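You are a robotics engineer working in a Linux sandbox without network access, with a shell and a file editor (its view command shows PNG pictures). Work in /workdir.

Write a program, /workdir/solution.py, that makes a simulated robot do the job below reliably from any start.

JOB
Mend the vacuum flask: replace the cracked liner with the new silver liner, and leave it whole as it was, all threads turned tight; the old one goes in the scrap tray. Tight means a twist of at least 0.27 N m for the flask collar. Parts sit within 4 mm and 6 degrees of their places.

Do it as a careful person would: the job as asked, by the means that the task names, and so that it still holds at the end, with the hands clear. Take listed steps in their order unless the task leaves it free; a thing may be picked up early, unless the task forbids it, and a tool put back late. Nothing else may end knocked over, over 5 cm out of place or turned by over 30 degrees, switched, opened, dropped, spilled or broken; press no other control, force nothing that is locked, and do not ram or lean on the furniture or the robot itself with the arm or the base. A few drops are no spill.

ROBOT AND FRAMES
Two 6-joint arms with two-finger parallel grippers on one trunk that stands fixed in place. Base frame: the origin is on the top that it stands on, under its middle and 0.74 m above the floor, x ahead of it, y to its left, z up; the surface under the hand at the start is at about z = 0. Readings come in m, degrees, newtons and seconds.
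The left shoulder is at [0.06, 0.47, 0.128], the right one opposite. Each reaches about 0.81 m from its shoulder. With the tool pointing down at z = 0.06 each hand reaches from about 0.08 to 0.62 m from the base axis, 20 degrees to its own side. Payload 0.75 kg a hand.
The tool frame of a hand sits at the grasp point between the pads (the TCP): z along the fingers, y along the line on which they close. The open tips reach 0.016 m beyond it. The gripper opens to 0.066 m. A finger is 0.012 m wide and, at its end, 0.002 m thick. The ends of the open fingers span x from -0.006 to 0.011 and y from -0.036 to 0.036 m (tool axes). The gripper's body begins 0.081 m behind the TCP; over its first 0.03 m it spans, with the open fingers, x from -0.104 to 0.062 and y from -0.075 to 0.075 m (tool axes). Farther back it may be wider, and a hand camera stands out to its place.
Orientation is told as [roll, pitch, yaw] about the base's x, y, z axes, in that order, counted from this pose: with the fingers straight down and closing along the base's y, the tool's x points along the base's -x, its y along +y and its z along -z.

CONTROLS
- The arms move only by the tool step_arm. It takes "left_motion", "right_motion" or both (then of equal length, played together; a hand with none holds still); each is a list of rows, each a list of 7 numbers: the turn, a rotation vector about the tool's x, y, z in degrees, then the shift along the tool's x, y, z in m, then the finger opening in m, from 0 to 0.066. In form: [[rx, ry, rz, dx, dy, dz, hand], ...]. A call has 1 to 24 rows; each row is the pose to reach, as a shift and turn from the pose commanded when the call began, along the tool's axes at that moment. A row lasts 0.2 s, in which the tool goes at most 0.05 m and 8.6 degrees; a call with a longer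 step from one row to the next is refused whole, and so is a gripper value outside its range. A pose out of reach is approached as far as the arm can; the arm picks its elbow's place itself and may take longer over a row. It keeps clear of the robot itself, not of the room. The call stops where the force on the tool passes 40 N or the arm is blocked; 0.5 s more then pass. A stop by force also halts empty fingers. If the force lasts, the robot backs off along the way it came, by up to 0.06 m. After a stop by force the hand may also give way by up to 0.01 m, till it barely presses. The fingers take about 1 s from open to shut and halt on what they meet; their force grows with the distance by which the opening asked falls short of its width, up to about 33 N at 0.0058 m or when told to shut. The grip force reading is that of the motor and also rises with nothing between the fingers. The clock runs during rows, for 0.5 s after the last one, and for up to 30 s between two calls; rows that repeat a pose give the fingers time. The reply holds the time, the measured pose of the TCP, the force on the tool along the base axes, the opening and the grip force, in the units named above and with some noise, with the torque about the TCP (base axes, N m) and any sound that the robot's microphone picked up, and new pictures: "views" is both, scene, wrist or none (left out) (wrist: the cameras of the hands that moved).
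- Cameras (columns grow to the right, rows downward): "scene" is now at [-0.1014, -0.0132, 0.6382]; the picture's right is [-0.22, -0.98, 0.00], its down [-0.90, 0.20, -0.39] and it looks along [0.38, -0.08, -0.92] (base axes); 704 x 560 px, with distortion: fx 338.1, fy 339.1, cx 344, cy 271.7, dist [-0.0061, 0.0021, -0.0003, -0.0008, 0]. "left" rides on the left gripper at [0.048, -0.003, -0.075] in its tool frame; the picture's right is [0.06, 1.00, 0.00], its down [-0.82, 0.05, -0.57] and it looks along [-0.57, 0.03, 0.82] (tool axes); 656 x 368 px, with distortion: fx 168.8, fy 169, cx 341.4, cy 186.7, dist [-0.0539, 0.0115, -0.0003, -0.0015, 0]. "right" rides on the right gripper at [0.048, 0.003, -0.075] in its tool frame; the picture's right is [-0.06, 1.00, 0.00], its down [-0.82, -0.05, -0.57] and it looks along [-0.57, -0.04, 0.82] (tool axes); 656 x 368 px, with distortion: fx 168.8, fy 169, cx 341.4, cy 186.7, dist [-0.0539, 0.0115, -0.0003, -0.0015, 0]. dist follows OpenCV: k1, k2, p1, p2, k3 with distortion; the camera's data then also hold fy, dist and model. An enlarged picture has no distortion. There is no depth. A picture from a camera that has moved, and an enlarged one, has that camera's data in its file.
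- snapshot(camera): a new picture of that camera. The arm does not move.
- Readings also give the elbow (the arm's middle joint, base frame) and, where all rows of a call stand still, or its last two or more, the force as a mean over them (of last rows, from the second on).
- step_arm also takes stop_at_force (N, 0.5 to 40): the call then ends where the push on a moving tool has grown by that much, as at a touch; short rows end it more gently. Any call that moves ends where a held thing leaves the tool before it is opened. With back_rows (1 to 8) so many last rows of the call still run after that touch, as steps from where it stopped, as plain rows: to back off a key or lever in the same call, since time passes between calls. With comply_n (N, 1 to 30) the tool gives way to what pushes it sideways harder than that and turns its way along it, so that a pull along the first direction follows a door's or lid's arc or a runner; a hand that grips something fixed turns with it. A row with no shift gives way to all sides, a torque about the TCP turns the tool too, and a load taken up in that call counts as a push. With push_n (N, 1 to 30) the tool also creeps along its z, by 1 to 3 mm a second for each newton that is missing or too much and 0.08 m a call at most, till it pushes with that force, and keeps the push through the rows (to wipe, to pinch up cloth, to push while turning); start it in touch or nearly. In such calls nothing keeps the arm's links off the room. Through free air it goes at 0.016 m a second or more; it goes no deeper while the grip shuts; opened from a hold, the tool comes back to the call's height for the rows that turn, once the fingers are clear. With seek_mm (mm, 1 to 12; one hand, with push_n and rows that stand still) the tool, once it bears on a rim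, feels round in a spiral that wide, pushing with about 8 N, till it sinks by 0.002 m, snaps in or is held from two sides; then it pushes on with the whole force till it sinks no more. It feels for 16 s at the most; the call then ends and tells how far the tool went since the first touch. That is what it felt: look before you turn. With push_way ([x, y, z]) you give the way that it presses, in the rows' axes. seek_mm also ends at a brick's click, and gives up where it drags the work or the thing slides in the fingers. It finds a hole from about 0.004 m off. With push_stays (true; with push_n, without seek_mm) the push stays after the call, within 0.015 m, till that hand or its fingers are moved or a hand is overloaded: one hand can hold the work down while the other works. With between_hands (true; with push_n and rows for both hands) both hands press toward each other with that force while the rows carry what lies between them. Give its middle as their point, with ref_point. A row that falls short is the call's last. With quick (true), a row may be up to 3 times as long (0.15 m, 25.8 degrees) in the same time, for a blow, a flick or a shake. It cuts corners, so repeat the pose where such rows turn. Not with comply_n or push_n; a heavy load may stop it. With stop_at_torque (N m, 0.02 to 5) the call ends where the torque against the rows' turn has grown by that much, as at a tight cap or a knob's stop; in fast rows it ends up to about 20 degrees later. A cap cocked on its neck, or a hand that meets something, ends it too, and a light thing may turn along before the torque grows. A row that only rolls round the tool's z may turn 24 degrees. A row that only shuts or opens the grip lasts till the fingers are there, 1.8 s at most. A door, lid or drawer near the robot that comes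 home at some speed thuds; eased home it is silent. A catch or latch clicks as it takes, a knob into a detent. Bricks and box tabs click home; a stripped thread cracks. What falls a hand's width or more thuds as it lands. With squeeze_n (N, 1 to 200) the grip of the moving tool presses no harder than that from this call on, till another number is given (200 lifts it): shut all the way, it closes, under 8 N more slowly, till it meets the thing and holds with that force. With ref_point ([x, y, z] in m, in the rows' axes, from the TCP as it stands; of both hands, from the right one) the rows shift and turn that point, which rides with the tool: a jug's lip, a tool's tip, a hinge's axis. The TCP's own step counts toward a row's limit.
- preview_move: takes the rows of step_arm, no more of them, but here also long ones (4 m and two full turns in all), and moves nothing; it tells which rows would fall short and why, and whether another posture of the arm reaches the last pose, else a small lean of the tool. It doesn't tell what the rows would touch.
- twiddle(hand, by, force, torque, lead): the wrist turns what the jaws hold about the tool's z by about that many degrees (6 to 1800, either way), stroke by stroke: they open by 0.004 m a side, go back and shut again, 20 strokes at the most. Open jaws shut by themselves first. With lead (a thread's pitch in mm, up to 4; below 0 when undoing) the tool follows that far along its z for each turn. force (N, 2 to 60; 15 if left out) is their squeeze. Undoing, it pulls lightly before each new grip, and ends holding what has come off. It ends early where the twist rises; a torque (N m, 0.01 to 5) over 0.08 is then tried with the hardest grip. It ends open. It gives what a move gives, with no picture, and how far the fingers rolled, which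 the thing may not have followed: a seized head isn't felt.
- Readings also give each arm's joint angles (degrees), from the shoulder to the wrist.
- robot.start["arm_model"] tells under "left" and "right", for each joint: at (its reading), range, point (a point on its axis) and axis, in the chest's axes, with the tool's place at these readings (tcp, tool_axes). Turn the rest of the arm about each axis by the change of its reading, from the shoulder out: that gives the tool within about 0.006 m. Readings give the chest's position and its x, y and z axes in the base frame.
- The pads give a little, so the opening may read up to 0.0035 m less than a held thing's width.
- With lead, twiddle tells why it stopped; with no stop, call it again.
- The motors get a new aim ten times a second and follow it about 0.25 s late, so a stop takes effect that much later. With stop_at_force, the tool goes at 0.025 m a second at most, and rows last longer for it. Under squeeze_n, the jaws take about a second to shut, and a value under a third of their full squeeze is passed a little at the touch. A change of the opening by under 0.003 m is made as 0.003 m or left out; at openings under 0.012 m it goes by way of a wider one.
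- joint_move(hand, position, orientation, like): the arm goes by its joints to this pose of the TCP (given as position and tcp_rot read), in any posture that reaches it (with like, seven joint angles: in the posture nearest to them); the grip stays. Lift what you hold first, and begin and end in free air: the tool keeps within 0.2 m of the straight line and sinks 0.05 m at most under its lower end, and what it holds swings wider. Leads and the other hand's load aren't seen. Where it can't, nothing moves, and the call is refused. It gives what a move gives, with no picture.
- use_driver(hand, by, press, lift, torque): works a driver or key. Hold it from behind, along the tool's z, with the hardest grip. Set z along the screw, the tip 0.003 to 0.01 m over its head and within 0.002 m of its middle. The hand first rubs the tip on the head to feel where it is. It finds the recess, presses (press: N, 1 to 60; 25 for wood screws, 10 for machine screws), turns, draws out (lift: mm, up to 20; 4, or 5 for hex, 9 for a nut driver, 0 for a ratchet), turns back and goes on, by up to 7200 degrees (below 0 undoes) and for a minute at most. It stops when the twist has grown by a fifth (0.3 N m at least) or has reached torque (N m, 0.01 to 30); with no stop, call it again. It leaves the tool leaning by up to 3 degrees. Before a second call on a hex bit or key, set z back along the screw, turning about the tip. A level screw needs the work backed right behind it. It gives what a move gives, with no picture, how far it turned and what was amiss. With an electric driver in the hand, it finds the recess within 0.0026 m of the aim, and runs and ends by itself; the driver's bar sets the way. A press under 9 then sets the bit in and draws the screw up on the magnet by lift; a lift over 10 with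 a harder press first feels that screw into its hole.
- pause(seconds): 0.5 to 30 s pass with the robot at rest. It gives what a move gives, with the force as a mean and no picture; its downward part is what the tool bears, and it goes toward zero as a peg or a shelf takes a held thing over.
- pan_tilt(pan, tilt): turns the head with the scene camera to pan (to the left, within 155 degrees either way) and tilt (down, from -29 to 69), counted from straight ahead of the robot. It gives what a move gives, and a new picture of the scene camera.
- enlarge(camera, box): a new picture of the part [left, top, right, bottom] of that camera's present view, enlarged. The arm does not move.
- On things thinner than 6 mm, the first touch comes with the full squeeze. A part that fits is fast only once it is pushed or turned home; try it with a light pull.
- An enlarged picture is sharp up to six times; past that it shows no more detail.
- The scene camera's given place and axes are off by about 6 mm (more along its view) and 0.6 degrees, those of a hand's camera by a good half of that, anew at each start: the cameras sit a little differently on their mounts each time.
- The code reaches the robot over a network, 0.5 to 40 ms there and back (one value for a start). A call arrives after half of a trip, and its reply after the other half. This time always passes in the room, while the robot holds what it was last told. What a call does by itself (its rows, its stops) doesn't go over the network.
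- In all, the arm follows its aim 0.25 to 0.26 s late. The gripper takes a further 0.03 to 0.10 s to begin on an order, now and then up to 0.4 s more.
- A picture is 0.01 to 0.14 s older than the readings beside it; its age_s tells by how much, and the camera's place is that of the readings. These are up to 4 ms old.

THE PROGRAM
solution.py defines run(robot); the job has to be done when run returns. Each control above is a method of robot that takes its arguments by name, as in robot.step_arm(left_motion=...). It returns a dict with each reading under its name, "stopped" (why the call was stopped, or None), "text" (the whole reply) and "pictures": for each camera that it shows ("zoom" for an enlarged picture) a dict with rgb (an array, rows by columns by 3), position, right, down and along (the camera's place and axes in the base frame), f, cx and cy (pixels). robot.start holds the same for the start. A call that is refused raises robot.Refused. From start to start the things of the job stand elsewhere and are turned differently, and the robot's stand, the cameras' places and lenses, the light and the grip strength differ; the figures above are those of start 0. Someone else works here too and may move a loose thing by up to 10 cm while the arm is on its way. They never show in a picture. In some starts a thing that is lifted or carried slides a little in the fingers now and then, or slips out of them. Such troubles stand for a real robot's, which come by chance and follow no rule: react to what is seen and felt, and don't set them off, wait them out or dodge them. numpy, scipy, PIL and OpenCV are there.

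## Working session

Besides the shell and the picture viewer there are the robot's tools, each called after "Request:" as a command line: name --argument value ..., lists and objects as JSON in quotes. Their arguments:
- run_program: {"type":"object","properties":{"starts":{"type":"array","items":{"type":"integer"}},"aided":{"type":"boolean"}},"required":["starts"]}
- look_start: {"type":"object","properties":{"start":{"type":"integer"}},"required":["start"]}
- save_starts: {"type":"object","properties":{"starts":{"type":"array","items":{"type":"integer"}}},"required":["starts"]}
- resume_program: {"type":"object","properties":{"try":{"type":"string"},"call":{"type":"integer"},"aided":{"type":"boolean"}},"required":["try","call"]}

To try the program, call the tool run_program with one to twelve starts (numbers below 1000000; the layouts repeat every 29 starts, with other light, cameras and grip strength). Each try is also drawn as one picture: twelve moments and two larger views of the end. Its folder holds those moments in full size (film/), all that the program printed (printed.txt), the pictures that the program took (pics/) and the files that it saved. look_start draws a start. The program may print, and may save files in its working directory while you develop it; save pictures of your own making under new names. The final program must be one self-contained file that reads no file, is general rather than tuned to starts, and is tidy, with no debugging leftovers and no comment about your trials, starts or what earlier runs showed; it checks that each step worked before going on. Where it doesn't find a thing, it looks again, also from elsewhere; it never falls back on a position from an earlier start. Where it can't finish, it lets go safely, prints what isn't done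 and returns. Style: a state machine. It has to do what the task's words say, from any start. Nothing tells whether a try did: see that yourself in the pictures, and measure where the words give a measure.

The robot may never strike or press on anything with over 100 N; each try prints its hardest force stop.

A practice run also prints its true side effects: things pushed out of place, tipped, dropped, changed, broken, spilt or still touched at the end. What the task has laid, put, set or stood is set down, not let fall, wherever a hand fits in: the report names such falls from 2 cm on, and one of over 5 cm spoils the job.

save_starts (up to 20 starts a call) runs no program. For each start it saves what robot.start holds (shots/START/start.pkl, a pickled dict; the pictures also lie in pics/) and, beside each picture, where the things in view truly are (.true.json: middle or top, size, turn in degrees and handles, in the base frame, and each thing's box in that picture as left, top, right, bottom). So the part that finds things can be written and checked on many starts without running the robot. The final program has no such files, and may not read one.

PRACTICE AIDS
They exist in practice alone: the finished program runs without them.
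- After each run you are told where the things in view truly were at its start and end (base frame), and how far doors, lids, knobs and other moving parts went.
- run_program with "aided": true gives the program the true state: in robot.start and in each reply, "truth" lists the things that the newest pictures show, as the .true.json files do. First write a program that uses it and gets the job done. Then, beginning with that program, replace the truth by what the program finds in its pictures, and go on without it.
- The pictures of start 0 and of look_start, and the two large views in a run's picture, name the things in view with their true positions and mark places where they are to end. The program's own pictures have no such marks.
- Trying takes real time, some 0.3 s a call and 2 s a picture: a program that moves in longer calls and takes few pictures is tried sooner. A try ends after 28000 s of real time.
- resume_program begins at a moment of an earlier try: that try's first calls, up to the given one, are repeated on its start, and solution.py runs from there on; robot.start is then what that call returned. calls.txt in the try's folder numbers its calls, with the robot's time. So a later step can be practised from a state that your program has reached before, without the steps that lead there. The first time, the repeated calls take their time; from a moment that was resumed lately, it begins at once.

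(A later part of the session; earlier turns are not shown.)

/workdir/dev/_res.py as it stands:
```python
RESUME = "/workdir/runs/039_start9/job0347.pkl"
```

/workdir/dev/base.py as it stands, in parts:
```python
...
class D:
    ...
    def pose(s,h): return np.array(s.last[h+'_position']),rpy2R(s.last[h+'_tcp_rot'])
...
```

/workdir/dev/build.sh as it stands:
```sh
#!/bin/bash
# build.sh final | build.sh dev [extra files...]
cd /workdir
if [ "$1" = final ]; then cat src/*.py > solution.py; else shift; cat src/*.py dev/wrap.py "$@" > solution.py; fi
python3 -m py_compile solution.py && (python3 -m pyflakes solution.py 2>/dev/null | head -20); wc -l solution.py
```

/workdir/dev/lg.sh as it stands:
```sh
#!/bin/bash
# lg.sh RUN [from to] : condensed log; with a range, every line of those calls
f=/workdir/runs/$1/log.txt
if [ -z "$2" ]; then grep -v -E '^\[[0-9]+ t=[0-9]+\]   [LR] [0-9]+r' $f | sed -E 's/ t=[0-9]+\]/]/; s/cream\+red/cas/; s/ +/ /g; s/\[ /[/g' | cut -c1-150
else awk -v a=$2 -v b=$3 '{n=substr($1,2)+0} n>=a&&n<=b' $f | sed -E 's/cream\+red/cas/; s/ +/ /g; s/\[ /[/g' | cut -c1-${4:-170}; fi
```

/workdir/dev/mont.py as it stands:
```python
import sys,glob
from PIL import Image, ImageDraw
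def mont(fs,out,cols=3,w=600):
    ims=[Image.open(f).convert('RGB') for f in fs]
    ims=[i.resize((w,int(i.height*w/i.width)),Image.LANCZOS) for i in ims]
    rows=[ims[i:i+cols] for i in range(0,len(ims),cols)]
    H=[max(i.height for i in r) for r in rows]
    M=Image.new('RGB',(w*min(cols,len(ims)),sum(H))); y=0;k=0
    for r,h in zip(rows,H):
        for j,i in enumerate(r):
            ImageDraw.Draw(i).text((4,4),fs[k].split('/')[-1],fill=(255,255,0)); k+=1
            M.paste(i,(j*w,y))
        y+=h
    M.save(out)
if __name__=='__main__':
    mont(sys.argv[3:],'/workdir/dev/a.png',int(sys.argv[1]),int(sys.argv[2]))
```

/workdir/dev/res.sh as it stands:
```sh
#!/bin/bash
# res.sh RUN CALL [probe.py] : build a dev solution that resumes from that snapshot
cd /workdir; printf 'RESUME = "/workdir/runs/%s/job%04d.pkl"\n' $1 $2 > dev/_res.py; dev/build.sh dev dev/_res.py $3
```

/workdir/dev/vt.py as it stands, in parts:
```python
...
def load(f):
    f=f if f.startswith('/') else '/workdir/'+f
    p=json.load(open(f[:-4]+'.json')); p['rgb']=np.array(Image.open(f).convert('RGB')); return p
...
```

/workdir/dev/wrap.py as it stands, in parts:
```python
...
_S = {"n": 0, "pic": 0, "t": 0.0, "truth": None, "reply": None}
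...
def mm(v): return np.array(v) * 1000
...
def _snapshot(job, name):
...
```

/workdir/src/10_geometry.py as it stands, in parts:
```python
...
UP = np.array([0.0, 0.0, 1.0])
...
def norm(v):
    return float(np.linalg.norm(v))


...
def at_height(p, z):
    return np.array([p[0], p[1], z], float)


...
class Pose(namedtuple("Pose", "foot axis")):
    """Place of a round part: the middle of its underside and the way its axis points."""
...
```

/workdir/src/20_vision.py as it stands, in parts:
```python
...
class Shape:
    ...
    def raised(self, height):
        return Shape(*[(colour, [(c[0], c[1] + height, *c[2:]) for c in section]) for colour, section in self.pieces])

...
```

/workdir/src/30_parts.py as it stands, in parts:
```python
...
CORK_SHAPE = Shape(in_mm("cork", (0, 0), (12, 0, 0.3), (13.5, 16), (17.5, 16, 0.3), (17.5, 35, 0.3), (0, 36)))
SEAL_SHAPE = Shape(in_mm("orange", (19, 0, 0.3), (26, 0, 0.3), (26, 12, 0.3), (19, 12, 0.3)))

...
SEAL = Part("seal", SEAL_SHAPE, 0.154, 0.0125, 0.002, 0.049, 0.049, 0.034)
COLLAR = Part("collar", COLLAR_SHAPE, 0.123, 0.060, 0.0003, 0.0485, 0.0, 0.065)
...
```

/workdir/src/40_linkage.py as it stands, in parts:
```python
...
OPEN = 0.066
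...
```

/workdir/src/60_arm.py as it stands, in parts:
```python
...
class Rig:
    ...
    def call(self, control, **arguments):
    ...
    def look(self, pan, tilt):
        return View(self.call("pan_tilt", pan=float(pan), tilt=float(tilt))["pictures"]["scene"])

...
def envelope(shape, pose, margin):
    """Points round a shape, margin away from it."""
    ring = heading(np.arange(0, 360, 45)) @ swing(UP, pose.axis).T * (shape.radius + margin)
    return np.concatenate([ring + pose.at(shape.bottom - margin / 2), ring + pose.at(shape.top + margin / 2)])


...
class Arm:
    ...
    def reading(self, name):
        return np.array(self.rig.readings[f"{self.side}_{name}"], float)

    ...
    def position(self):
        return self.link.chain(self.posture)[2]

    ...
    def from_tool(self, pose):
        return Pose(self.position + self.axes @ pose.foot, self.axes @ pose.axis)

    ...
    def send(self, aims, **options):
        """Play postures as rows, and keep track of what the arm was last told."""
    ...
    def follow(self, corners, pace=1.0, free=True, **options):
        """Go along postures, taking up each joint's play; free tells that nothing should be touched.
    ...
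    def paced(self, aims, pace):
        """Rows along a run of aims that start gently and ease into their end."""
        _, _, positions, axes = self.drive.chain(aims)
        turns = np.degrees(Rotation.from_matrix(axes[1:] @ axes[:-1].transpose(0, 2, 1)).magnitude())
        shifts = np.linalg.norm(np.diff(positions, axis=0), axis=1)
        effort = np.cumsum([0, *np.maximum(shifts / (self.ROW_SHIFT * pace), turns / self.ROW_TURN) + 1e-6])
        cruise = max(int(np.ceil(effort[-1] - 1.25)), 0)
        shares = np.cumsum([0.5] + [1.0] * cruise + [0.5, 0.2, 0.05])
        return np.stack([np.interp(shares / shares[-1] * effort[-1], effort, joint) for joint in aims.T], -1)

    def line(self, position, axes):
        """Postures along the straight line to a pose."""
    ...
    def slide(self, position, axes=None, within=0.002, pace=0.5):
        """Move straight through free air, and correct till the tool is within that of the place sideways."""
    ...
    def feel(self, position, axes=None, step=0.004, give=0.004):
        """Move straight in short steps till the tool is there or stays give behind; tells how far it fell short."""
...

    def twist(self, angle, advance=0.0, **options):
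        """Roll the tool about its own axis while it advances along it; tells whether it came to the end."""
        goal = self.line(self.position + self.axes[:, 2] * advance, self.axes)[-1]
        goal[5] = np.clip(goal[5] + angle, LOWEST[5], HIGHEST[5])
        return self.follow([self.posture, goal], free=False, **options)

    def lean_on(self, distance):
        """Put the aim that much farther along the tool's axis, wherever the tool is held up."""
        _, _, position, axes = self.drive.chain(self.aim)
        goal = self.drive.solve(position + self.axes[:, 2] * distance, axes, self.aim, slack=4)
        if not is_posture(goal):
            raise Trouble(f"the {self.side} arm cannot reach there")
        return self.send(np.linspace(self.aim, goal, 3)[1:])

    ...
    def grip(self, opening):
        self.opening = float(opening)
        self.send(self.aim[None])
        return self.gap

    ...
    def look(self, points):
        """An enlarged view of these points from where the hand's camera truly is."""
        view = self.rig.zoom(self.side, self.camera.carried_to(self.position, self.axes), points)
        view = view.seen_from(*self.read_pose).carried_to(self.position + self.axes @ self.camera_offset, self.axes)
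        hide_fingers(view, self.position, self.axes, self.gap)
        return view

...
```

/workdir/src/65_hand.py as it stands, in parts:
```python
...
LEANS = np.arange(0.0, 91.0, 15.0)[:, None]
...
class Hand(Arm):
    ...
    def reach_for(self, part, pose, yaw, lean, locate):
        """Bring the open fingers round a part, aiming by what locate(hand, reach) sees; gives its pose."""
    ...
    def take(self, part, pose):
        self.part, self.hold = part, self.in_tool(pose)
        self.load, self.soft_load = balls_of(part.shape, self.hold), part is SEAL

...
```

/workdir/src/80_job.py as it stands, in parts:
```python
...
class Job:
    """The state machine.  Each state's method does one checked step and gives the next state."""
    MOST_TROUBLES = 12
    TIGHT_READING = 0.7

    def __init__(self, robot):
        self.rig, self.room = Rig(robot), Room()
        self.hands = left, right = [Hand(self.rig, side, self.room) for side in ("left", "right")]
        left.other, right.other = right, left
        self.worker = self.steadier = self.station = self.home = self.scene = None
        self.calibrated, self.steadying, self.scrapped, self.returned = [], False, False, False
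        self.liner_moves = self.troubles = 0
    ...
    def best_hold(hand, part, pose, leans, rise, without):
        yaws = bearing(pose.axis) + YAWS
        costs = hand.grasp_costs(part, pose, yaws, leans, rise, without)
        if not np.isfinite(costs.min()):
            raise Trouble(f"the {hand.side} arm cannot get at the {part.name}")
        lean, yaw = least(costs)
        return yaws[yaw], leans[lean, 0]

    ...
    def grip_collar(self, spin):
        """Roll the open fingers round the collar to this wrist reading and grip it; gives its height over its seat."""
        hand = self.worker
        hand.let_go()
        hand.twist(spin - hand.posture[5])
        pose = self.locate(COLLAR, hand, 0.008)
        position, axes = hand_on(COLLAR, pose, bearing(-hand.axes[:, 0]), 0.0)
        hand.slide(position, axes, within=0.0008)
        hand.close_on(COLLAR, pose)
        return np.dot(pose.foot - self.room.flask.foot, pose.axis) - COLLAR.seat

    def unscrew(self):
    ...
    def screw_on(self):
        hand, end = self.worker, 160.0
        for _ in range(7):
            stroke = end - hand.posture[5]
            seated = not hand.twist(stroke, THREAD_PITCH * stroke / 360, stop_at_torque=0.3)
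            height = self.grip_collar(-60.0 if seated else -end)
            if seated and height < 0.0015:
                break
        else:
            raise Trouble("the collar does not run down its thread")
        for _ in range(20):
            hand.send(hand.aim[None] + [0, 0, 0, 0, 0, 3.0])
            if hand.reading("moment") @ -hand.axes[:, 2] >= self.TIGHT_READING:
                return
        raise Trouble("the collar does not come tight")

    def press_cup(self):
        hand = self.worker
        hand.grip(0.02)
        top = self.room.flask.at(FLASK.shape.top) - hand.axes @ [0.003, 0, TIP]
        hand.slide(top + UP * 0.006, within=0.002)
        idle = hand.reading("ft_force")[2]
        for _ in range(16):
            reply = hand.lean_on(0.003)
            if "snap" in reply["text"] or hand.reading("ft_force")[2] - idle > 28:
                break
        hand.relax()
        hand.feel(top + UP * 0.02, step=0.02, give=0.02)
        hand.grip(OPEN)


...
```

```bash
cd /workdir && python3 - <<'E'
p='src/60_arm.py'; s=open(p).read()
s=s.replace('''        effort = np.cumsum([0, *np.maximum(shifts / (self.ROW_SHIFT * pace), turns / self.ROW_TURN) + 1e-6])''',
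'''        effort = np.cumsum([0, *np.maximum(shifts / self.ROW_SHIFT, turns / self.ROW_TURN) / pace + 1e-6])''')
s=s.replace("def twist(self, angle, advance=0.0, **options):","def twist(self, angle, advance=0.0, pace=1.0, **options):")
s=s.replace("return self.follow([self.posture, goal], free=False, **options)","return self.follow([self.posture, goal], pace, free=False, **options)")
open(p,'w').write(s)
p='src/80_job.py'; s=open(p).read()
s=s.replace("THREAD_PITCH * stroke / 360, stop_at_torque=0.3)","THREAD_PITCH * stroke / 360, 0.6, stop_at_torque=0.3)")
s=s.replace('''        return np.dot(pose.foot - self.room.flask.foot, pose.axis) - COLLAR.seat
''','''        height = np.dot(pose.foot - self.room.flask.foot, pose.axis)
        self.room.flask = pose.raised(-height)
        return height - COLLAR.seat
''')
s=s.replace('''>= self.TIGHT_READING:
                return
''','''>= self.TIGHT_READING:
                self.room.flask = Pose(at_height(hand.from_tool(hand.hold).foot, self.room.flask.foot[2]), UP)
                return
''')
s=s.replace('''        for _ in range(16):
            reply = hand.lean_on(0.003)
            if "snap" in reply["text"] or hand.reading("ft_force")[2] - idle > 28:''','''        for _ in range(18):
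            reply = hand.lean_on(0.003)
            if "snap" in reply["text"] or norm(hand.reading("ft_force")) > 35:''').replace('''        idle = hand.reading("ft_force")[2]
''','')
s=s.replace("TIGHT_READING = 0.7","TIGHT_READING = 0.65")
open(p,'w').write(s)
E
dev/build.sh dev
```

```text
2072 solution.py
```

Request:
run_program --starts '[0,1,2,3,5,6,7,8,10,12]' --aided true

```text
start 0: the program ran to its end; ended at 1059 s after 628 calls; force stops 0; side effects: none; picture: runs/041_start0/film.png
truly, at the start (base frame, m): flask casing middle [0.126, -0.126, 0.068], turned -105.0 degrees; new silver liner middle [0.0, -0.33, 0.088], turned 3.0 degrees; flask collar middle [0.133, -0.102, 0.157], turned -105.0 degrees; flask cup middle [0.133, -0.102, 0.194], turned -105.0 degrees; scrap top [0.128, 0.231, 0.004], turned -60.0 degrees; leaflet middle [0.348, -0.162, 0.133], turned -99.0 degrees; liner holder middle [0.102, -0.3, 0.02], turned -90.0 degrees
truly, at the end (base frame, m): flask casing middle [0.12, -0.125, 0.068], turned -113.0 degrees; flask collar middle [0.13, -0.102, 0.157], turned 117.0 degrees; flask cup middle [0.13, -0.102, 0.194], turned -109.0 degrees; cracked liner middle [0.107, 0.277, 0.092], turned 78.0 degrees; scrap top [0.128, 0.231, 0.004], turned -60.0 degrees; leaflet middle [0.348, -0.162, 0.133], turned -99.0 degrees; liner holder middle [0.102, -0.3, 0.02], turned -90.0 degrees; scrap tray middle [0.128, 0.231, 0.02], turned -60.0 degrees
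The flask is mended.

start 1: the program ran to its end; ended at 429 s after 253 calls; force stops 0; side effects: vf case is still touched; picture: runs/041_start1/film.png
truly, at the start (base frame, m): flask casing middle [0.212, -0.095, 0.068], turned -6.0 degrees; new silver liner middle [0.192, -0.197, 0.088], turned 172.0 degrees; flask collar middle [0.187, -0.092, 0.157], turned -6.0 degrees; flask cup middle [0.187, -0.092, 0.194], turned -6.0 degrees; scrap top [0.098, 0.218, 0.004], turned -84.0 degrees; leaflet middle [0.463, -0.01, 0.133], turned -76.0 degrees; liner holder middle [0.202, -0.3, 0.02], turned -90.0 degrees
truly, at the end (base frame, m): flask casing middle [0.153, -0.119, 0.068], turned 58.0 degrees; new silver liner middle [-0.007, -0.195, 0.088], turned -143.0 degrees; rubber seal middle [0.142, -0.143, 0.187], turned 55.0 degrees; cork middle [0.337, -0.319, 0.018], turned -36.0 degrees; flask collar middle [0.297, -0.418, 0.034], turned -143.0 degrees; flask cup middle [0.316, -0.219, 0.024], turned 25.0 degrees; cracked liner middle [0.139, -0.141, 0.1], turned 58.0 degrees; scrap top [0.098, 0.218, 0.004], turned -84.0 degrees; liner holder middle [0.202, -0.3, 0.02], turned -90.0 degrees; leaflet middle [0.463, -0.01, 0.133], turned -76.0 degrees; scrap tray middle [0.098, 0.218, 0.02], turned -84.0 degrees
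Could not take the topmost part off: the seal does not show in the fingers.
Not done.

start 2: the program ran to its end; ended at 277 s after 159 calls; force stops 0; side effects: vf case is still touched; picture: runs/041_start2/film.png
truly, at the start (base frame, m): flask casing middle [0.253, 0.017, 0.068], turned -43.0 degrees; new silver liner middle [0.065, -0.222, 0.032], turned 178.0 degrees; flask collar middle [0.234, 0.034, 0.157], turned -43.0 degrees; flask cup middle [0.234, 0.034, 0.194], turned -43.0 degrees; scrap top [0.056, 0.189, 0.004], turned -82.0 degrees; leaflet middle [0.47, 0.081, 0.133], turned -96.0 degrees; scrap tray middle [0.056, 0.189, 0.02], turned -82.0 degrees; liner holder middle [0.202, -0.25, 0.02], turned -90.0 degrees
truly, at the end (base frame, m): flask casing middle [0.077, -0.132, 0.068], turned 51.0 degrees; new silver liner middle [0.36, -0.204, 0.088], turned 136.0 degrees; rubber seal middle [0.062, -0.15, 0.16], turned 51.0 degrees; cork middle [0.062, -0.149, 0.19], turned 51.0 degrees; flask collar middle [0.062, -0.151, 0.157], turned 51.0 degrees; flask cup middle [0.297, -0.362, 0.024], turned -9.0 degrees; cracked liner middle [0.061, -0.15, 0.1], turned 51.0 degrees; scrap top [0.056, 0.189, 0.004], turned -82.0 degrees; liner holder middle [0.202, -0.25, 0.02], turned -90.0 degrees; scrap tray middle [0.056, 0.189, 0.02], turned -82.0 degrees; leaflet middle [0.47, 0.081, 0.133], turned -96.0 degrees
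Could not take the topmost part off: the fingers did not close on the cork.
Not done.

start 3: the program ran to its end; ended at 669 s after 392 calls; force stops 0; side effects: vf case is still touched; picture: runs/041_start3/film.png
truly, at the start (base frame, m): flask casing middle [0.093, -0.133, 0.068], turned -143.0 degrees; new silver liner middle [0.14, 0.019, 0.088], turned -12.0 degrees; flask collar middle [0.113, -0.118, 0.157], turned -143.0 degrees; flask cup middle [0.113, -0.118, 0.194], turned -143.0 degrees; scrap top [0.199, 0.226, 0.004], turned -62.0 degrees; liner holder middle [0.152, -0.3, 0.02], turned -90.0 degrees; scrap tray middle [0.199, 0.226, 0.02], turned -62.0 degrees; leaflet middle [0.451, -0.048, 0.133], turned -88.0 degrees
truly, at the end (base frame, m): flask casing middle [0.12, -0.123, 0.068], turned 56.0 degrees; new silver liner middle [0.105, -0.143, 0.1], turned 6.0 degrees; rubber seal middle [0.299, -0.459, 0.006], turned -43.0 degrees; cork middle [0.281, -0.356, 0.018], turned -11.0 degrees; flask collar middle [0.401, -0.375, 0.034], turned -156.0 degrees; flask cup middle [0.278, -0.236, 0.024], turned 6.0 degrees; cracked liner middle [0.182, 0.273, 0.092], turned 91.0 degrees; scrap top [0.199, 0.226, 0.004], turned -62.0 degrees; liner holder middle [0.152, -0.3, 0.02], turned -90.0 degrees; leaflet middle [0.451, -0.048, 0.133], turned -88.0 degrees; scrap tray middle [0.199, 0.226, 0.02], turned -62.0 degrees
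Could not put the next part in: the seal does not show in the fingers.
Not done.

start 5: the program ran to its end; ended at 134 s after 74 calls; force stops 0; side effects: none; picture: runs/041_start5/film.png
truly, at the start (base frame, m): flask casing middle [0.233, -0.012, 0.068], turned -133.0 degrees; new silver liner middle [0.09, -0.196, 0.088], turned 85.0 degrees; flask collar middle [0.25, 0.006, 0.157], turned -133.0 degrees; flask cup middle [0.25, 0.006, 0.194], turned -133.0 degrees; scrap top [0.086, 0.206, 0.004], turned -100.0 degrees; leaflet middle [0.466, 0.017, 0.133], turned -85.0 degrees; scrap tray middle [0.086, 0.206, 0.02], turned -100.0 degrees; liner holder middle [0.202, -0.25, 0.02], turned -90.0 degrees
truly, at the end (base frame, m): flask casing middle [0.233, -0.012, 0.067], turned -133.0 degrees; new silver liner middle [0.046, -0.207, 0.088], turned 101.0 degrees; flask collar middle [0.25, 0.006, 0.157], turned -133.0 degrees; flask cup middle [0.25, 0.006, 0.194], turned -133.0 degrees; scrap top [0.086, 0.206, 0.004], turned -100.0 degrees; leaflet middle [0.466, 0.017, 0.133], turned -85.0 degrees; liner holder middle [0.202, -0.25, 0.02], turned -90.0 degrees; scrap tray middle [0.086, 0.206, 0.02], turned -100.0 degrees
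Could not bring the flask to the work place: the fingers met something on their way round the flask.
Not done.

start 6: the program ran to its end; ended at 829 s after 491 calls; force stops 0; side effects: vf collar is still touched; vf case is still touched; picture: runs/041_start6/film.png
truly, at the start (base frame, m): flask casing middle [0.211, -0.104, 0.068], turned -108.0 degrees; new silver liner middle [0.199, -0.387, 0.088], turned 11.0 degrees; flask collar middle [0.219, -0.08, 0.157], turned -108.0 degrees; flask cup middle [0.219, -0.08, 0.194], turned -108.0 degrees; scrap top [0.151, 0.214, 0.004], turned -61.0 degrees; leaflet middle [0.419, -0.177, 0.133], turned -85.0 degrees; scrap tray middle [0.151, 0.214, 0.02], turned -61.0 degrees; liner holder middle [0.152, -0.3, 0.02], turned -90.0 degrees
truly, at the end (base frame, m): flask casing middle [0.182, -0.112, 0.068], turned 52.0 degrees; new silver liner middle [0.168, -0.129, 0.102], turned 43.0 degrees; rubber seal middle [0.171, -0.127, 0.162], turned 76.0 degrees; cork middle [-0.057, -0.258, 0.018], turned 106.0 degrees; flask collar middle [0.17, -0.129, 0.158], turned -81.0 degrees; flask cup middle [0.005, -0.159, 0.024], turned 90.0 degrees; cracked liner middle [0.118, 0.253, 0.092], turned 63.0 degrees; scrap top [0.151, 0.214, 0.004], turned -61.0 degrees; leaflet middle [0.419, -0.177, 0.133], turned -85.0 degrees; liner holder middle [0.152, -0.3, 0.02], turned -90.0 degrees; scrap tray middle [0.151, 0.214, 0.02], turned -61.0 degrees
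Could not put the next part in: the collar does not come tight.
Not done.

start 7: the program ran to its end; ended at 111 s after 59 calls; force stops 0; side effects: none; picture: runs/041_start7/film.png
truly, at the start (base frame, m): flask casing middle [0.142, -0.03, 0.068], turned -110.0 degrees; new silver liner middle [0.059, -0.165, 0.088], turned -15.0 degrees; flask collar middle [0.151, -0.006, 0.157], turned -110.0 degrees; flask cup middle [0.151, -0.006, 0.194], turned -110.0 degrees; scrap top [0.173, 0.236, 0.004], turned -73.0 degrees; leaflet middle [0.435, 0.022, 0.133], turned -91.0 degrees; scrap tray middle [0.173, 0.236, 0.02], turned -73.0 degrees; liner holder middle [0.152, -0.3, 0.02], turned -90.0 degrees
truly, at the end (base frame, m): flask casing middle [0.21, -0.148, 0.068], turned -79.0 degrees; new silver liner middle [0.059, -0.165, 0.088], turned -15.0 degrees; flask collar middle [0.205, -0.123, 0.157], turned -79.0 degrees; flask cup middle [0.205, -0.123, 0.194], turned -79.0 degrees; scrap top [0.173, 0.236, 0.004], turned -73.0 degrees; leaflet middle [0.435, 0.022, 0.133], turned -91.0 degrees; scrap tray middle [0.173, 0.236, 0.02], turned -73.0 degrees; liner holder middle [0.152, -0.3, 0.02], turned -90.0 degrees
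Could not take the flask's handle: the handle does not show.
Not done.

start 8: the program ran to its end; ended at 116 s after 61 calls; force stops 0; side effects: none; picture: runs/041_start8/film.png
truly, at the start (base frame, m): flask casing middle [0.221, -0.061, 0.068], turned -58.0 degrees; new silver liner middle [0.335, -0.252, 0.088], turned 162.0 degrees; flask collar middle [0.208, -0.04, 0.157], turned -58.0 degrees; flask cup middle [0.208, -0.04, 0.194], turned -58.0 degrees; scrap top [0.08, 0.207, 0.004], turned -96.0 degrees; leaflet middle [0.442, 0.06, 0.133], turned -93.0 degrees; liner holder middle [0.202, -0.25, 0.02], turned -90.0 degrees; scrap tray middle [0.08, 0.207, 0.02], turned -96.0 degrees
truly, at the end (base frame, m): flask casing middle [0.104, -0.15, 0.068], turned -26.0 degrees; new silver liner middle [0.335, -0.252, 0.088], turned 162.0 degrees; flask collar middle [0.082, -0.139, 0.157], turned -26.0 degrees; flask cup middle [0.082, -0.139, 0.194], turned -26.0 degrees; scrap top [0.08, 0.207, 0.004], turned -96.0 degrees; liner holder middle [0.202, -0.25, 0.02], turned -90.0 degrees; scrap tray middle [0.08, 0.207, 0.02], turned -96.0 degrees; leaflet middle [0.442, 0.06, 0.133], turned -93.0 degrees
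Could not take the flask's handle: the left arm cannot reach there.
Not done.

start 10: the program ran to its end; ended at 371 s after 207 calls; force stops 0; side effects: vf case is still touched; picture: runs/041_start10/film.png
truly, at the start (base frame, m): flask casing middle [0.186, -0.062, 0.068], turned -133.0 degrees; new silver liner middle [-0.032, -0.1, 0.088], turned 104.0 degrees; flask collar middle [0.204, -0.044, 0.157], turned -133.0 degrees; flask cup middle [0.204, -0.044, 0.194], turned -133.0 degrees; scrap top [0.265, 0.279, 0.004], turned -111.0 degrees; leaflet middle [0.431, -0.145, 0.133], turned -84.0 degrees; scrap tray middle [0.265, 0.279, 0.02], turned -111.0 degrees; liner holder middle [0.152, -0.25, 0.02], turned -90.0 degrees
truly, at the end (base frame, m): flask casing middle [0.138, -0.061, 0.068], turned 64.0 degrees; new silver liner middle [-0.032, -0.1, 0.088], turned 104.0 degrees; rubber seal middle [0.125, -0.083, 0.187], turned 68.0 degrees; cork middle [-0.02, -0.24, 0.018], turned 45.0 degrees; flask collar middle [0.285, -0.36, 0.034], turned -145.0 degrees; flask cup middle [0.26, -0.141, 0.024], turned 24.0 degrees; cracked liner middle [0.127, -0.084, 0.1], turned 64.0 degrees; scrap top [0.265, 0.279, 0.004], turned -111.0 degrees; liner holder middle [0.152, -0.25, 0.02], turned -90.0 degrees; leaflet middle [0.431, -0.145, 0.133], turned -84.0 degrees; scrap tray middle [0.265, 0.279, 0.02], turned -111.0 degrees
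Could not take the topmost part off: the seal does not show in the fingers.
Not done.

start 12: the program ran to its end; ended at 388 s after 218 calls; force stops 0; side effects: vf case is still touched; picture: runs/041_start12/film.png
truly, at the start (base frame, m): flask casing middle [0.185, 0.059, 0.068], turned 7.0 degrees; new silver liner middle [-0.011, 0.17, 0.088], turned -74.0 degrees; flask collar middle [0.16, 0.056, 0.157], turned 7.0 degrees; flask cup middle [0.16, 0.056, 0.194], turned 7.0 degrees; scrap top [0.156, -0.151, 0.004], turned 83.0 degrees; scrap tray middle [0.156, -0.151, 0.02], turned 83.0 degrees; liner holder middle [0.098, 0.25, 0.02], turned 90.0 degrees
truly, at the end (base frame, m): flask casing middle [0.183, 0.102, 0.074], turned -120.0 degrees; new silver liner middle [-0.011, 0.17, 0.088], turned -74.0 degrees; rubber seal middle [0.201, 0.133, 0.163], turned -112.0 degrees; cork middle [0.282, 0.361, 0.018], turned -95.0 degrees; flask collar middle [-0.098, 0.28, 0.034], turned 39.0 degrees; flask cup middle [0.281, 0.262, 0.024], turned -99.0 degrees; cracked liner middle [0.198, 0.128, 0.103], turned -113.0 degrees; liner holder middle [0.098, 0.25, 0.02], turned 90.0 degrees; scrap tray middle [0.156, -0.151, 0.02], turned 83.0 degrees; leaflet middle [-0.183, -0.059, 0.133], turned 93.0 degrees
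Could not take the topmost part off: the seal does not show in the fingers.
Not done.
```

```bash
cd /workdir; dev/lg.sh 041_start1 245 253 150 | sed -E 's/q=\[[^]]*\]//'; echo; dev/lg.sh 041_start10 200 207 150 | sed -E 's/q=\[[^]]*\]//'; echo; dev/lg.sh 041_start12 211 218 150 | sed -E 's/q=\[[^]]*\]//'; echo; dev/lg.sh 041_start3 384 392 150 | sed -E 's/q=\[[^]]*\]//'
python3 dev/mont.py 4 400 $(for s in 1 10 12 3; do ls runs/041_start$s/fit*.jpg | tail -2; done)
```

```text
[245 t=420] R 4r p=[136.7 -148.4 189.5]  F=[0.9, 5.8, -0.6] Mz=0.05 gap=66.0/0 
[246 t=422] R 5r p=[136.5 -148.2 183.6]  F=[0.3, 1.3, 2.6] Mz=-0.02 gap=66.0/0 
[247 t=423] R 4r p=[136.6 -148.4 180. ]  F=[0.0, 1.3, 3.9] Mz=0.01 gap=66.0/0 
[248 t=424] R 4r p=[138.4 -149. 173.8]  F=[-0.8, 1.4, 2.8] Mz=0.01 gap=66.0/0 
[248 t=424] > feel short 0.1 off [0.9 -0.3 0.2]
[249 t=425] R 1r p=[139.2 -149. 173.5]  F=[-0.9, 1.2, 6.5] Mz=0.01 gap=51.0/10 
[250 t=427] R 5r p=[137.8 -149.3 220.3]  F=[0.2, 1.5, 1.9] Mz=0.0 gap=48.6/0 stopped in row 5 (right hand): the held t
[251 t=428] R 1r p=[138.2 -149.4 220.2]  F=[0.2, 3.0, 2.0] Mz=0.01 gap=44.7/0 
[252 t=429] R 4r p=[138.5 -147.8 220.3]  F=[0.3, 0.9, 0.9] Mz=-0.03 gap=44.7/0 
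[252 t=429] > feel short 0.1 off [-0.2 1.1 0.9]
[253 t=429] fit#39 orange top=[146.4 -149.9 200.7] d=[3.7 -7.3 -12.7] ax=[1.6 -2.4] sup=0.31 sc=0.29
[253 t=429] !! TROUBLE the seal does not show in the fingers
[253 t=429] == RECOVER inside=['cracked liner']
[253 t=429] == GIVE_UP inside=['cracked liner']
[253 t=429] cpu 51

[200 t=363] R 5r p=[122.2 -83.3 184.8]  F=[-0.7, 0.3, 2.7] Mz=0.02 gap=65.8/0 
[201 t=364] R 4r p=[121.3 -83. 179.5]  F=[0.5, 0.7, 3.6] Mz=0.01 gap=65.8/0 
[202 t=366] R 4r p=[120.2 -83.4 173.5]  F=[0.6, 1.9, 3.3] Mz=-0.01 gap=65.8/0 
[202 t=366] > feel short -0.2 off [-0.7 0.3 -0.1]
[203 t=367] R 1r p=[120.2 -83.5 173.2]  F=[0.6, -0.5, 4.5] Mz=0.02 gap=51.0/10 
[204 t=369] R 5r p=[120.1 -83.3 219. ]  F=[-1.0, -1.9, -0.9] Mz=-0.05 gap=48.2/1 stopped in row 5 (right hand): the h
[205 t=370] R 1r p=[120.2 -83.3 219. ]  F=[-0.3, -1.7, -0.8] Mz=-0.01 gap=43.3/0 
[206 t=371] R 5r p=[119.9 -84.1 224.2]  F=[0.8, 5.0, -1.7] Mz=0.01 gap=43.3/0 
[206 t=371] > feel short -2.6 off [-0.3 -0.4 5. ]
[207 t=371] fit#35 orange top=[118.9 -79.9 204.7] d=[-3.1 4.7 -11.6] ax=[-8.1 2.3] sup=0.29 sc=0.25
[207 t=371] !! TROUBLE the seal does not show in the fingers
[207 t=371] == RECOVER inside=['cracked liner']
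[207 t=371] == GIVE_UP inside=['cracked liner']
[207 t=371] cpu 46

[211 t=380] L 4r p=[205.2 134.3 186.2]  F=[1.7, -1.6, 3.8] Mz=0.0 gap=65.9/0 
[212 t=382] L 4r p=[203.8 133.7 182.8]  F=[0.9, -0.5, 3.8] Mz=-0.07 gap=65.9/0 
[213 t=383] L 4r p=[204.9 133.8 176.4]  F=[1.2, -1.3, 3.8] Mz=-0.08 gap=65.9/0 
[213 t=383] > feel short -0.5 off [0.3 0.2 -0.5]
[214 t=384] L 1r p=[204.9 133.7 176.3]  F=[1.0, -2.3, 8.1] Mz=-0.05 gap=50.8/12 
[215 t=386] L 5r p=[207. 138.2 219.6]  F=[0.5, -1.7, 2.3] Mz=0.0 gap=50.0/0 stopped in row 5 (left hand): the held thin
[216 t=387] L 1r p=[207. 138.3 219.5]  F=[1.3, -2.0, 1.4] Mz=-0.02 gap=45.4/0 
[217 t=388] L 4r p=[207.8 137.6 226. ]  F=[-3.3, 6.4, -5.0] Mz=0.04 gap=45.4/0 
[217 t=388] > feel short -3.1 off [-0.4 0.3 4. ]
[218 t=388] fit#35 orange top=[200.1 131.2 210.2] d=[-1.9 -3.6 -8.3] ax=[5.7 4.8] sup=0.23 sc=0.25
[218 t=388] !! TROUBLE the seal does not show in the fingers
[218 t=388] == RECOVER inside=['cracked liner']
[218 t=388] == GIVE_UP inside=['cracked liner']
[218 t=388] cpu 46

[384 t=653] R 4r p=[303.8 -457.6 22. ]  F=[1.3, 0.8, 4.4] Mz=0.06 gap=65.9/0 
[385 t=655] R 4r p=[303.9 -458. 17.1]  F=[1.2, 0.1, 3.8] Mz=0.03 gap=65.9/0 
[385 t=655] > feel short -0.8 off [-1.1 -0.2 -0.9]
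[386 t=656] R 1r p=[303.3 -460.3 16.7]  F=[-1.8, -4.8, 11.6] Mz=0.06 gap=48.5/0 
[387 t=658] R 6r p=[301.8 -458.3 30.7]  F=[0.0, 0.3, -6.0] Mz=-0.05 gap=48.7/0 
[388 t=658] fit#57 orange top=[299.7 -463.1 12.1] d=[-1.1 -2.8 -11.7] ax=[-0.7 0.6] sup=0.58 sc=0.68
[388 t=658] > check_hold seal touch@[1.2 0. 18.5] tilt [1.2 0.3]
[389 t=663] R 18r p=[294.6 -333.6 244.2]  F=[-4.2, -3.8, -4.5] Mz=-0.02 gap=48.7/0 
[390 t=668] R 18r p=[102.7 -142.3 239.7]  F=[1.2, 1.7, 4.1] Mz=-0.01 gap=48.7/0 
[391 t=669] R 4r p=[95.9 -143.1 238.3]  F=[0.2, -1.4, 1.7] Mz=0.0 gap=48.7/0 
[392 t=669] fit#58 orange top=[102.9 -146.9 219.9] d=[0. 0. 0.] ax=[-0.6 0.4] sup=0.00 sc=0.00
[392 t=669] !! TROUBLE the seal does not show in the fingers
[392 t=669] == RECOVER inside=['new liner']
[392 t=669] == GIVE_UP inside=['new liner']
[392 t=669] cpu 72
```

View /workdir/dev/a.png

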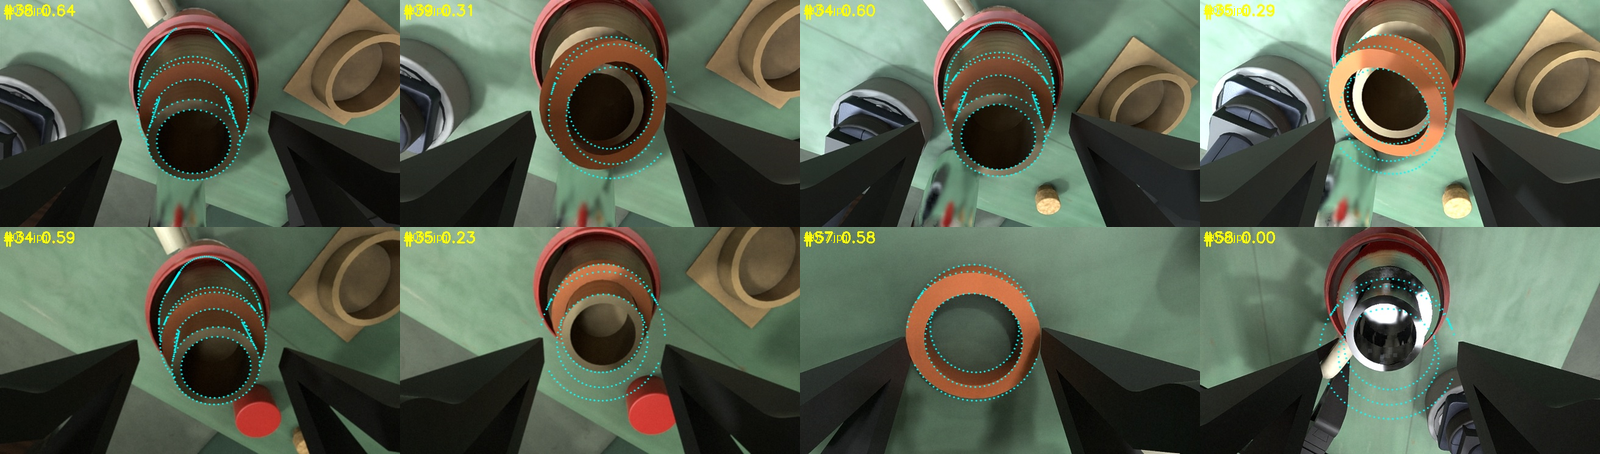

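```bash
cd /workdir && python3 - <<'E'
p='src/30_parts.py'; s=open(p).read()
s=s.replace('(19, 0, 0.3), (26, 0, 0.3), (26, 12, 0.3), (19, 12, 0.3)','(18.55, 0, 0.3), (25.35, 0, 0.3), (25.35, 12, 0.3), (18.55, 12, 0.3)')
open(p,'w').write(s)
E
cat > dev/p_lib.py <<'E'
def tr(h, tag="", *names):
    r = h.rig.call("snapshot", camera=h.side)
    out = []
    for t in r.get("truth") or []:
        if any(n in t["name"] for n in names or ("seal", "liner")) and "holder" not in t["name"]:
            c = t.get("middle", t.get("top"))
            out.append(f"{t['name'][:7]} {mm(c)} sz{mm(t['size'])} t{t.get('tilt', t.get('tilt_deg', ''))}")
    print(f"{tag} z={h.reading('position')[2]*1000:.1f} Fz={h.reading('ft_force')[2]} gap={h.gap*1000:.1f}/{h.reading('gripper_force')}", "|".join(out), flush=True)
    return r
E
cat > dev/p_s0.py <<'E'
def PROBE(job):
    hand, room, part = job.worker, job.room, SEAL
    pose = room.flask.raised(part.seat)
    yaw, lean = job.best_hold(hand, part, Pose(pose.foot, UP), LEANS[:1], part.depth + 0.025, ["flask"])
    pose = hand.reach_for(part, pose, yaw, lean, partial(job.locate, part))
    hand.take(part, pose)
    r = tr(hand); print([t for t in r["truth"] if "seal" in t["name"]])
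    _snapshot(job, "take_off"); print(_S["n"])
E
ls runs/041_start1/job* | tail -2; n=$(ls runs/041_start1/job* | tail -2 | head -1 | sed -E 's/.*job0*([0-9]+).pkl/\1/'); echo $n; dev/res.sh 041_start1 $n "dev/p_lib.py dev/p_s0.py"
```

```text
runs/041_start1/job0237.pkl
runs/041_start1/job0253.pkl
237
2090 solution.py
```

Request:
resume_program --try "runs/041_start1" --call 237 --aided true

```text
start 1: the program ran to its end; ended at 420 s after 9 calls; force stops 0; side effects: vf case is still touched; picture: runs/042_start1/film.png
truly, at the start (base frame, m): flask casing middle [0.212, -0.095, 0.068], turned -6.0 degrees; new silver liner middle [0.192, -0.197, 0.088], turned 172.0 degrees; flask collar middle [0.187, -0.092, 0.157], turned -6.0 degrees; flask cup middle [0.187, -0.092, 0.194], turned -6.0 degrees; scrap top [0.098, 0.218, 0.004], turned -84.0 degrees; leaflet middle [0.463, -0.01, 0.133], turned -76.0 degrees; liner holder middle [0.202, -0.3, 0.02], turned -90.0 degrees
truly, at the end (base frame, m): flask casing middle [0.153, -0.119, 0.068], turned 58.0 degrees; new silver liner middle [-0.007, -0.195, 0.088], turned -143.0 degrees; rubber seal middle [0.141, -0.139, 0.16], turned 58.0 degrees; cork middle [0.337, -0.319, 0.018], turned -36.0 degrees; flask collar middle [0.297, -0.418, 0.034], turned -143.0 degrees; flask cup middle [0.316, -0.219, 0.024], turned 25.0 degrees; cracked liner middle [0.14, -0.14, 0.1], turned 58.0 degrees; scrap top [0.098, 0.218, 0.004], turned -84.0 degrees; liner holder middle [0.202, -0.3, 0.02], turned -90.0 degrees; leaflet middle [0.463, -0.01, 0.133], turned -76.0 degrees; scrap tray middle [0.098, 0.218, 0.02], turned -84.0 degrees
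EXC 7]} {mm(c)} sz{mm(t['size'])} t{t.get('tilt', t.get('tilt_deg', ''))}")
                                  ~~^^^
  File "solution.py", line 1976, in mm
    def mm(v): return np.array(v) * 1000
                      ~~~~~~~~~~~~^~~~~~
TypeError: unsupported operand type(s) for *: 'NoneType' and 'int'
```

```bash
cd /workdir && python3 -c "
import json,glob
f=sorted(glob.glob('shots/1/pics/*scene.true.json'))[0]; print(json.dumps(json.load(open(f)))[:900])"; grep -n "def T\b\|def truth\|tilt" dev/base.py | head
```

```text
{"time_s": 0.0, "things": [{"name": "flask casing", "centre": [0.212, -0.095, 0.068], "size": [0.132, 0.082, 0.135], "yaw": -6.0, "tilt": 0, "foot_top_z": [0.0, 0.135], "handles": [[0.269, -0.101, 0.075]], "box": [372, 260, 412, 297]}, {"name": "new silver liner", "centre": [0.192, -0.197, 0.088], "size": [0.064, 0.064, 0.176], "yaw": 172.0, "tilt": 0, "foot_top_z": [0.0, 0.176], "box": [420, 237, 467, 292]}, {"name": "flask collar", "centre": [0.187, -0.092, 0.157], "size": [0.085, 0.083, 0.067], "yaw": -6.0, "tilt": 0, "foot_top_z": [0.123, 0.19], "box": [377, 239, 419, 277]}, {"name": "flask cup", "centre": [0.187, -0.092, 0.194], "size": [0.059, 0.058, 0.047], "yaw": -6.0, "tilt": 0, "foot_top_z": [0.17, 0.217], "box": [386, 220, 422, 260]}, {"name": "scrap", "top": [0.098, 0.218, 0.004], "size": [0.224, 0.134], "yaw": -84.0}, {"name": "leaflet", "centre": [0.463, -0.01, 0.133], "siz
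8:def toolR(az,tilt,flip=False):
9:    """fingers lean toward azimuth az by tilt from straight down"""
10:    R=Rz(az)@Rot.from_euler('y',-tilt,degrees=True).as_matrix()@R0
47:    def truth(s,r,names=None):
51:            print('      T',t['name'],t.get('centre'),'sz',t.get('size'),'yaw',t.get('yaw'),'tilt',t.get('tilt'),t.get('foot_top_z'),{k:v for k,v in t.items() if k not in('name','centre','size','yaw','tilt','foot_top_z','box','handles')} or '')
```

```bash
cd /workdir && cat > dev/p_lib.py <<'E'
def tr(h, tag="", *names):
    r = h.rig.call("snapshot", camera=h.side)
    out = []
    for t in r.get("truth") or []:
        if any(n in t["name"] for n in names or ("seal", "cracked")) and "centre" in t:
            out.append(f"{t['name'][:4]} {[round(v*1000) for v in t['centre']]}" + (f" sz{[round(v*1000) for v in t['size'][:2]]}" if "seal" in t["name"] else "") + f" t{t['tilt']}")
    print(f"{tag} z={h.reading('position')[2]*1000:.1f} Fz={h.reading('ft_force')[2]} gap={h.gap*1000:.1f}/{h.reading('gripper_force')}", "|".join(out), flush=True)
    return r
def go(h, dz, pace=0.25, **o):
    h.follow(h.line(h.position + UP * dz, h.axes), pace, free=False, **o)
E
sed -i 's/r = tr(hand); print.*/tr(hand)/' dev/p_s0.py; dev/res.sh 041_start1 237 "dev/p_lib.py dev/p_s0.py"
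```

```text
2091 solution.py
```

Request:
resume_program --try "runs/041_start1" --call 237 --aided true

```text
start 1: the program ran to its end; ended at 422 s after 11 calls; force stops 0; side effects: vf case is still touched; picture: runs/043_start1/film.png
truly, at the start (base frame, m): flask casing middle [0.212, -0.095, 0.068], turned -6.0 degrees; new silver liner middle [0.192, -0.197, 0.088], turned 172.0 degrees; flask collar middle [0.187, -0.092, 0.157], turned -6.0 degrees; flask cup middle [0.187, -0.092, 0.194], turned -6.0 degrees; scrap top [0.098, 0.218, 0.004], turned -84.0 degrees; leaflet middle [0.463, -0.01, 0.133], turned -76.0 degrees; liner holder middle [0.202, -0.3, 0.02], turned -90.0 degrees
truly, at the end (base frame, m): flask casing middle [0.153, -0.119, 0.068], turned 58.0 degrees; new silver liner middle [-0.007, -0.195, 0.088], turned -143.0 degrees; rubber seal middle [0.141, -0.139, 0.16], turned 58.0 degrees; cork middle [0.337, -0.319, 0.018], turned -36.0 degrees; flask collar middle [0.297, -0.418, 0.034], turned -143.0 degrees; flask cup middle [0.316, -0.219, 0.024], turned 25.0 degrees; cracked liner middle [0.14, -0.14, 0.1], turned 58.0 degrees; scrap top [0.098, 0.218, 0.004], turned -84.0 degrees; liner holder middle [0.202, -0.3, 0.02], turned -90.0 degrees; leaflet middle [0.463, -0.01, 0.133], turned -76.0 degrees; scrap tray middle [0.098, 0.218, 0.02], turned -84.0 degrees
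 z=173.3 Fz=4.2 gap=66.0/0.0 rubb [141, -139, 160] sz[52, 52] t1|crac [140, -140, 100] t1
248
```

```bash
cd /workdir && cat > dev/p_s1.py <<'E'
def PROBE(job):
    h = job.worker; z0 = h.position.copy()
    h.opening = 0.0; h.send(h.aim[None], squeeze_n=3); tr(h, "grip")
    go(h, 0.02); tr(h)
    for k in range(9): go(h, 0.003); tr(h)
    h.send(h.aim[None]); tr(h, "wait")
    h.slide(at_height(z0, h.position[2]), within=0.0007)
    for k in range(6): go(h, -0.003); tr(h)
E
dev/res.sh 043_start1 248 "dev/p_lib.py dev/p_s1.py"
```

```text
2091 solution.py
```

Request:
resume_program --try "runs/043_start1" --call 248 --aided true

```text
start 1: the program ran to its end; ended at 451 s after 38 calls; force stops 0; side effects: vf seal is still touched; vf case is still touched; picture: runs/044_start1/film.png
truly, at the start (base frame, m): flask casing middle [0.212, -0.095, 0.068], turned -6.0 degrees; new silver liner middle [0.192, -0.197, 0.088], turned 172.0 degrees; flask collar middle [0.187, -0.092, 0.157], turned -6.0 degrees; flask cup middle [0.187, -0.092, 0.194], turned -6.0 degrees; scrap top [0.098, 0.218, 0.004], turned -84.0 degrees; leaflet middle [0.463, -0.01, 0.133], turned -76.0 degrees; liner holder middle [0.202, -0.3, 0.02], turned -90.0 degrees
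truly, at the end (base frame, m): flask casing middle [0.154, -0.119, 0.068], turned 58.0 degrees; new silver liner middle [-0.007, -0.195, 0.088], turned -143.0 degrees; rubber seal middle [0.142, -0.14, 0.2], turned 58.0 degrees; cork middle [0.337, -0.319, 0.018], turned -36.0 degrees; flask collar middle [0.297, -0.418, 0.034], turned -143.0 degrees; flask cup middle [0.316, -0.219, 0.024], turned 25.0 degrees; cracked liner middle [0.14, -0.14, 0.1], turned 58.0 degrees; scrap top [0.098, 0.218, 0.004], turned -84.0 degrees; liner holder middle [0.202, -0.3, 0.02], turned -90.0 degrees; leaflet middle [0.463, -0.01, 0.133], turned -76.0 degrees; scrap tray middle [0.098, 0.218, 0.02], turned -84.0 degrees
grip z=172.3 Fz=4.4 gap=51.5/4.2 rubb [141, -141, 160] sz[52, 52] t0|crac [140, -140, 100] t0
 z=193.2 Fz=-5.1 gap=51.5/4.3 rubb [142, -141, 182] sz[52, 52] t0|crac [141, -140, 100] t0
 z=198.0 Fz=-4.1 gap=51.5/3.7 rubb [142, -141, 186] sz[52, 52] t0|crac [141, -140, 100] t1
 z=202.3 Fz=-5.3 gap=48.6/3.9 rubb [142, -142, 190] sz[52, 52] t1|crac [141, -141, 101] t1
 z=208.6 Fz=-3.3 gap=40.7/2.3 rubb [142, -142, 194] sz[52, 52] t3|crac [140, -140, 100] t0
 z=211.7 Fz=-4.4 gap=40.9/2.7 rubb [142, -143, 197] sz[52, 52] t3|crac [140, -140, 100] t0
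 z=215.3 Fz=-4.6 gap=40.9/2.2 rubb [142, -144, 201] sz[52, 52] t2|crac [140, -140, 100] t0
 z=218.2 Fz=-4.6 gap=40.9/3.4 rubb [141, -145, 203] sz[52, 52] t2|crac [140, -140, 100] t0
 z=221.8 Fz=-5.5 gap=40.9/2.8 rubb [141, -146, 207] sz[52, 52] t2|crac [140, -140, 100] t0
 z=224.4 Fz=-4.9 gap=40.9/3.3 rubb [141, -147, 209] sz[52, 52] t2|crac [140, -140, 100] t0
 z=229.0 Fz=-5.1 gap=40.9/3.2 rubb [141, -147, 214] sz[52, 52] t2|crac [140, -140, 100] t0
wait z=229.3 Fz=-4.3 gap=40.9/3.3 rubb [141, -147, 214] sz[52, 52] t2|crac [140, -140, 100] t0
 z=226.8 Fz=3.8 gap=40.9/3.2 rubb [142, -140, 212] sz[52, 52] t2|crac [140, -140, 100] t0
 z=223.7 Fz=3.8 gap=40.9/2.8 rubb [142, -140, 208] sz[52, 52] t2|crac [140, -140, 100] t0
 z=220.9 Fz=3.9 gap=40.9/2.6 rubb [142, -140, 206] sz[52, 52] t2|crac [140, -140, 100] t0
 z=218.7 Fz=4.0 gap=40.9/2.6 rubb [142, -140, 204] sz[52, 52] t2|crac [140, -140, 100] t0
 z=216.5 Fz=3.2 gap=40.9/3.1 rubb [142, -140, 201] sz[52, 52] t2|crac [140, -140, 100] t0
 z=215.1 Fz=2.8 gap=40.9/2.6 rubb [142, -140, 200] sz[52, 52] t2|crac [140, -140, 100] t0
```

```bash
cd /workdir; cat > dev/p_s1.py <<'E'
def PROBE(job):
    h = job.worker; z0 = h.position.copy()
    for rep in range(2):
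        h.slide(z0 - UP * 0.003, within=0.001)
        h.opening = 0.0; h.send(h.aim[None], squeeze_n=3)
        h.feel(z0 + UP * 0.045, step=0.008); tr(h, "off")
        v = h.look(envelope(SEAL.shape, h.from_tool(h.hold), 0.012)); cv2.imwrite(f"sq{rep}.png", v.rgb[..., ::-1])
        h.slide(z0 + UP * 0.040, within=0.0007)
        for k in range(4): go(h, -0.003); tr(h)
        h.opening = 0.049; h.send(h.aim[None], squeeze_n=200); tr(h, "round")
        for k in range(3): go(h, -0.003); tr(h)
        h.feel(z0); tr(h, "down")
        h.grip(OPEN); tr(h, "open")
E
dev/res.sh 043_start1 248 "dev/p_lib.py dev/p_s1.py"
```

```text
2096 solution.py
```

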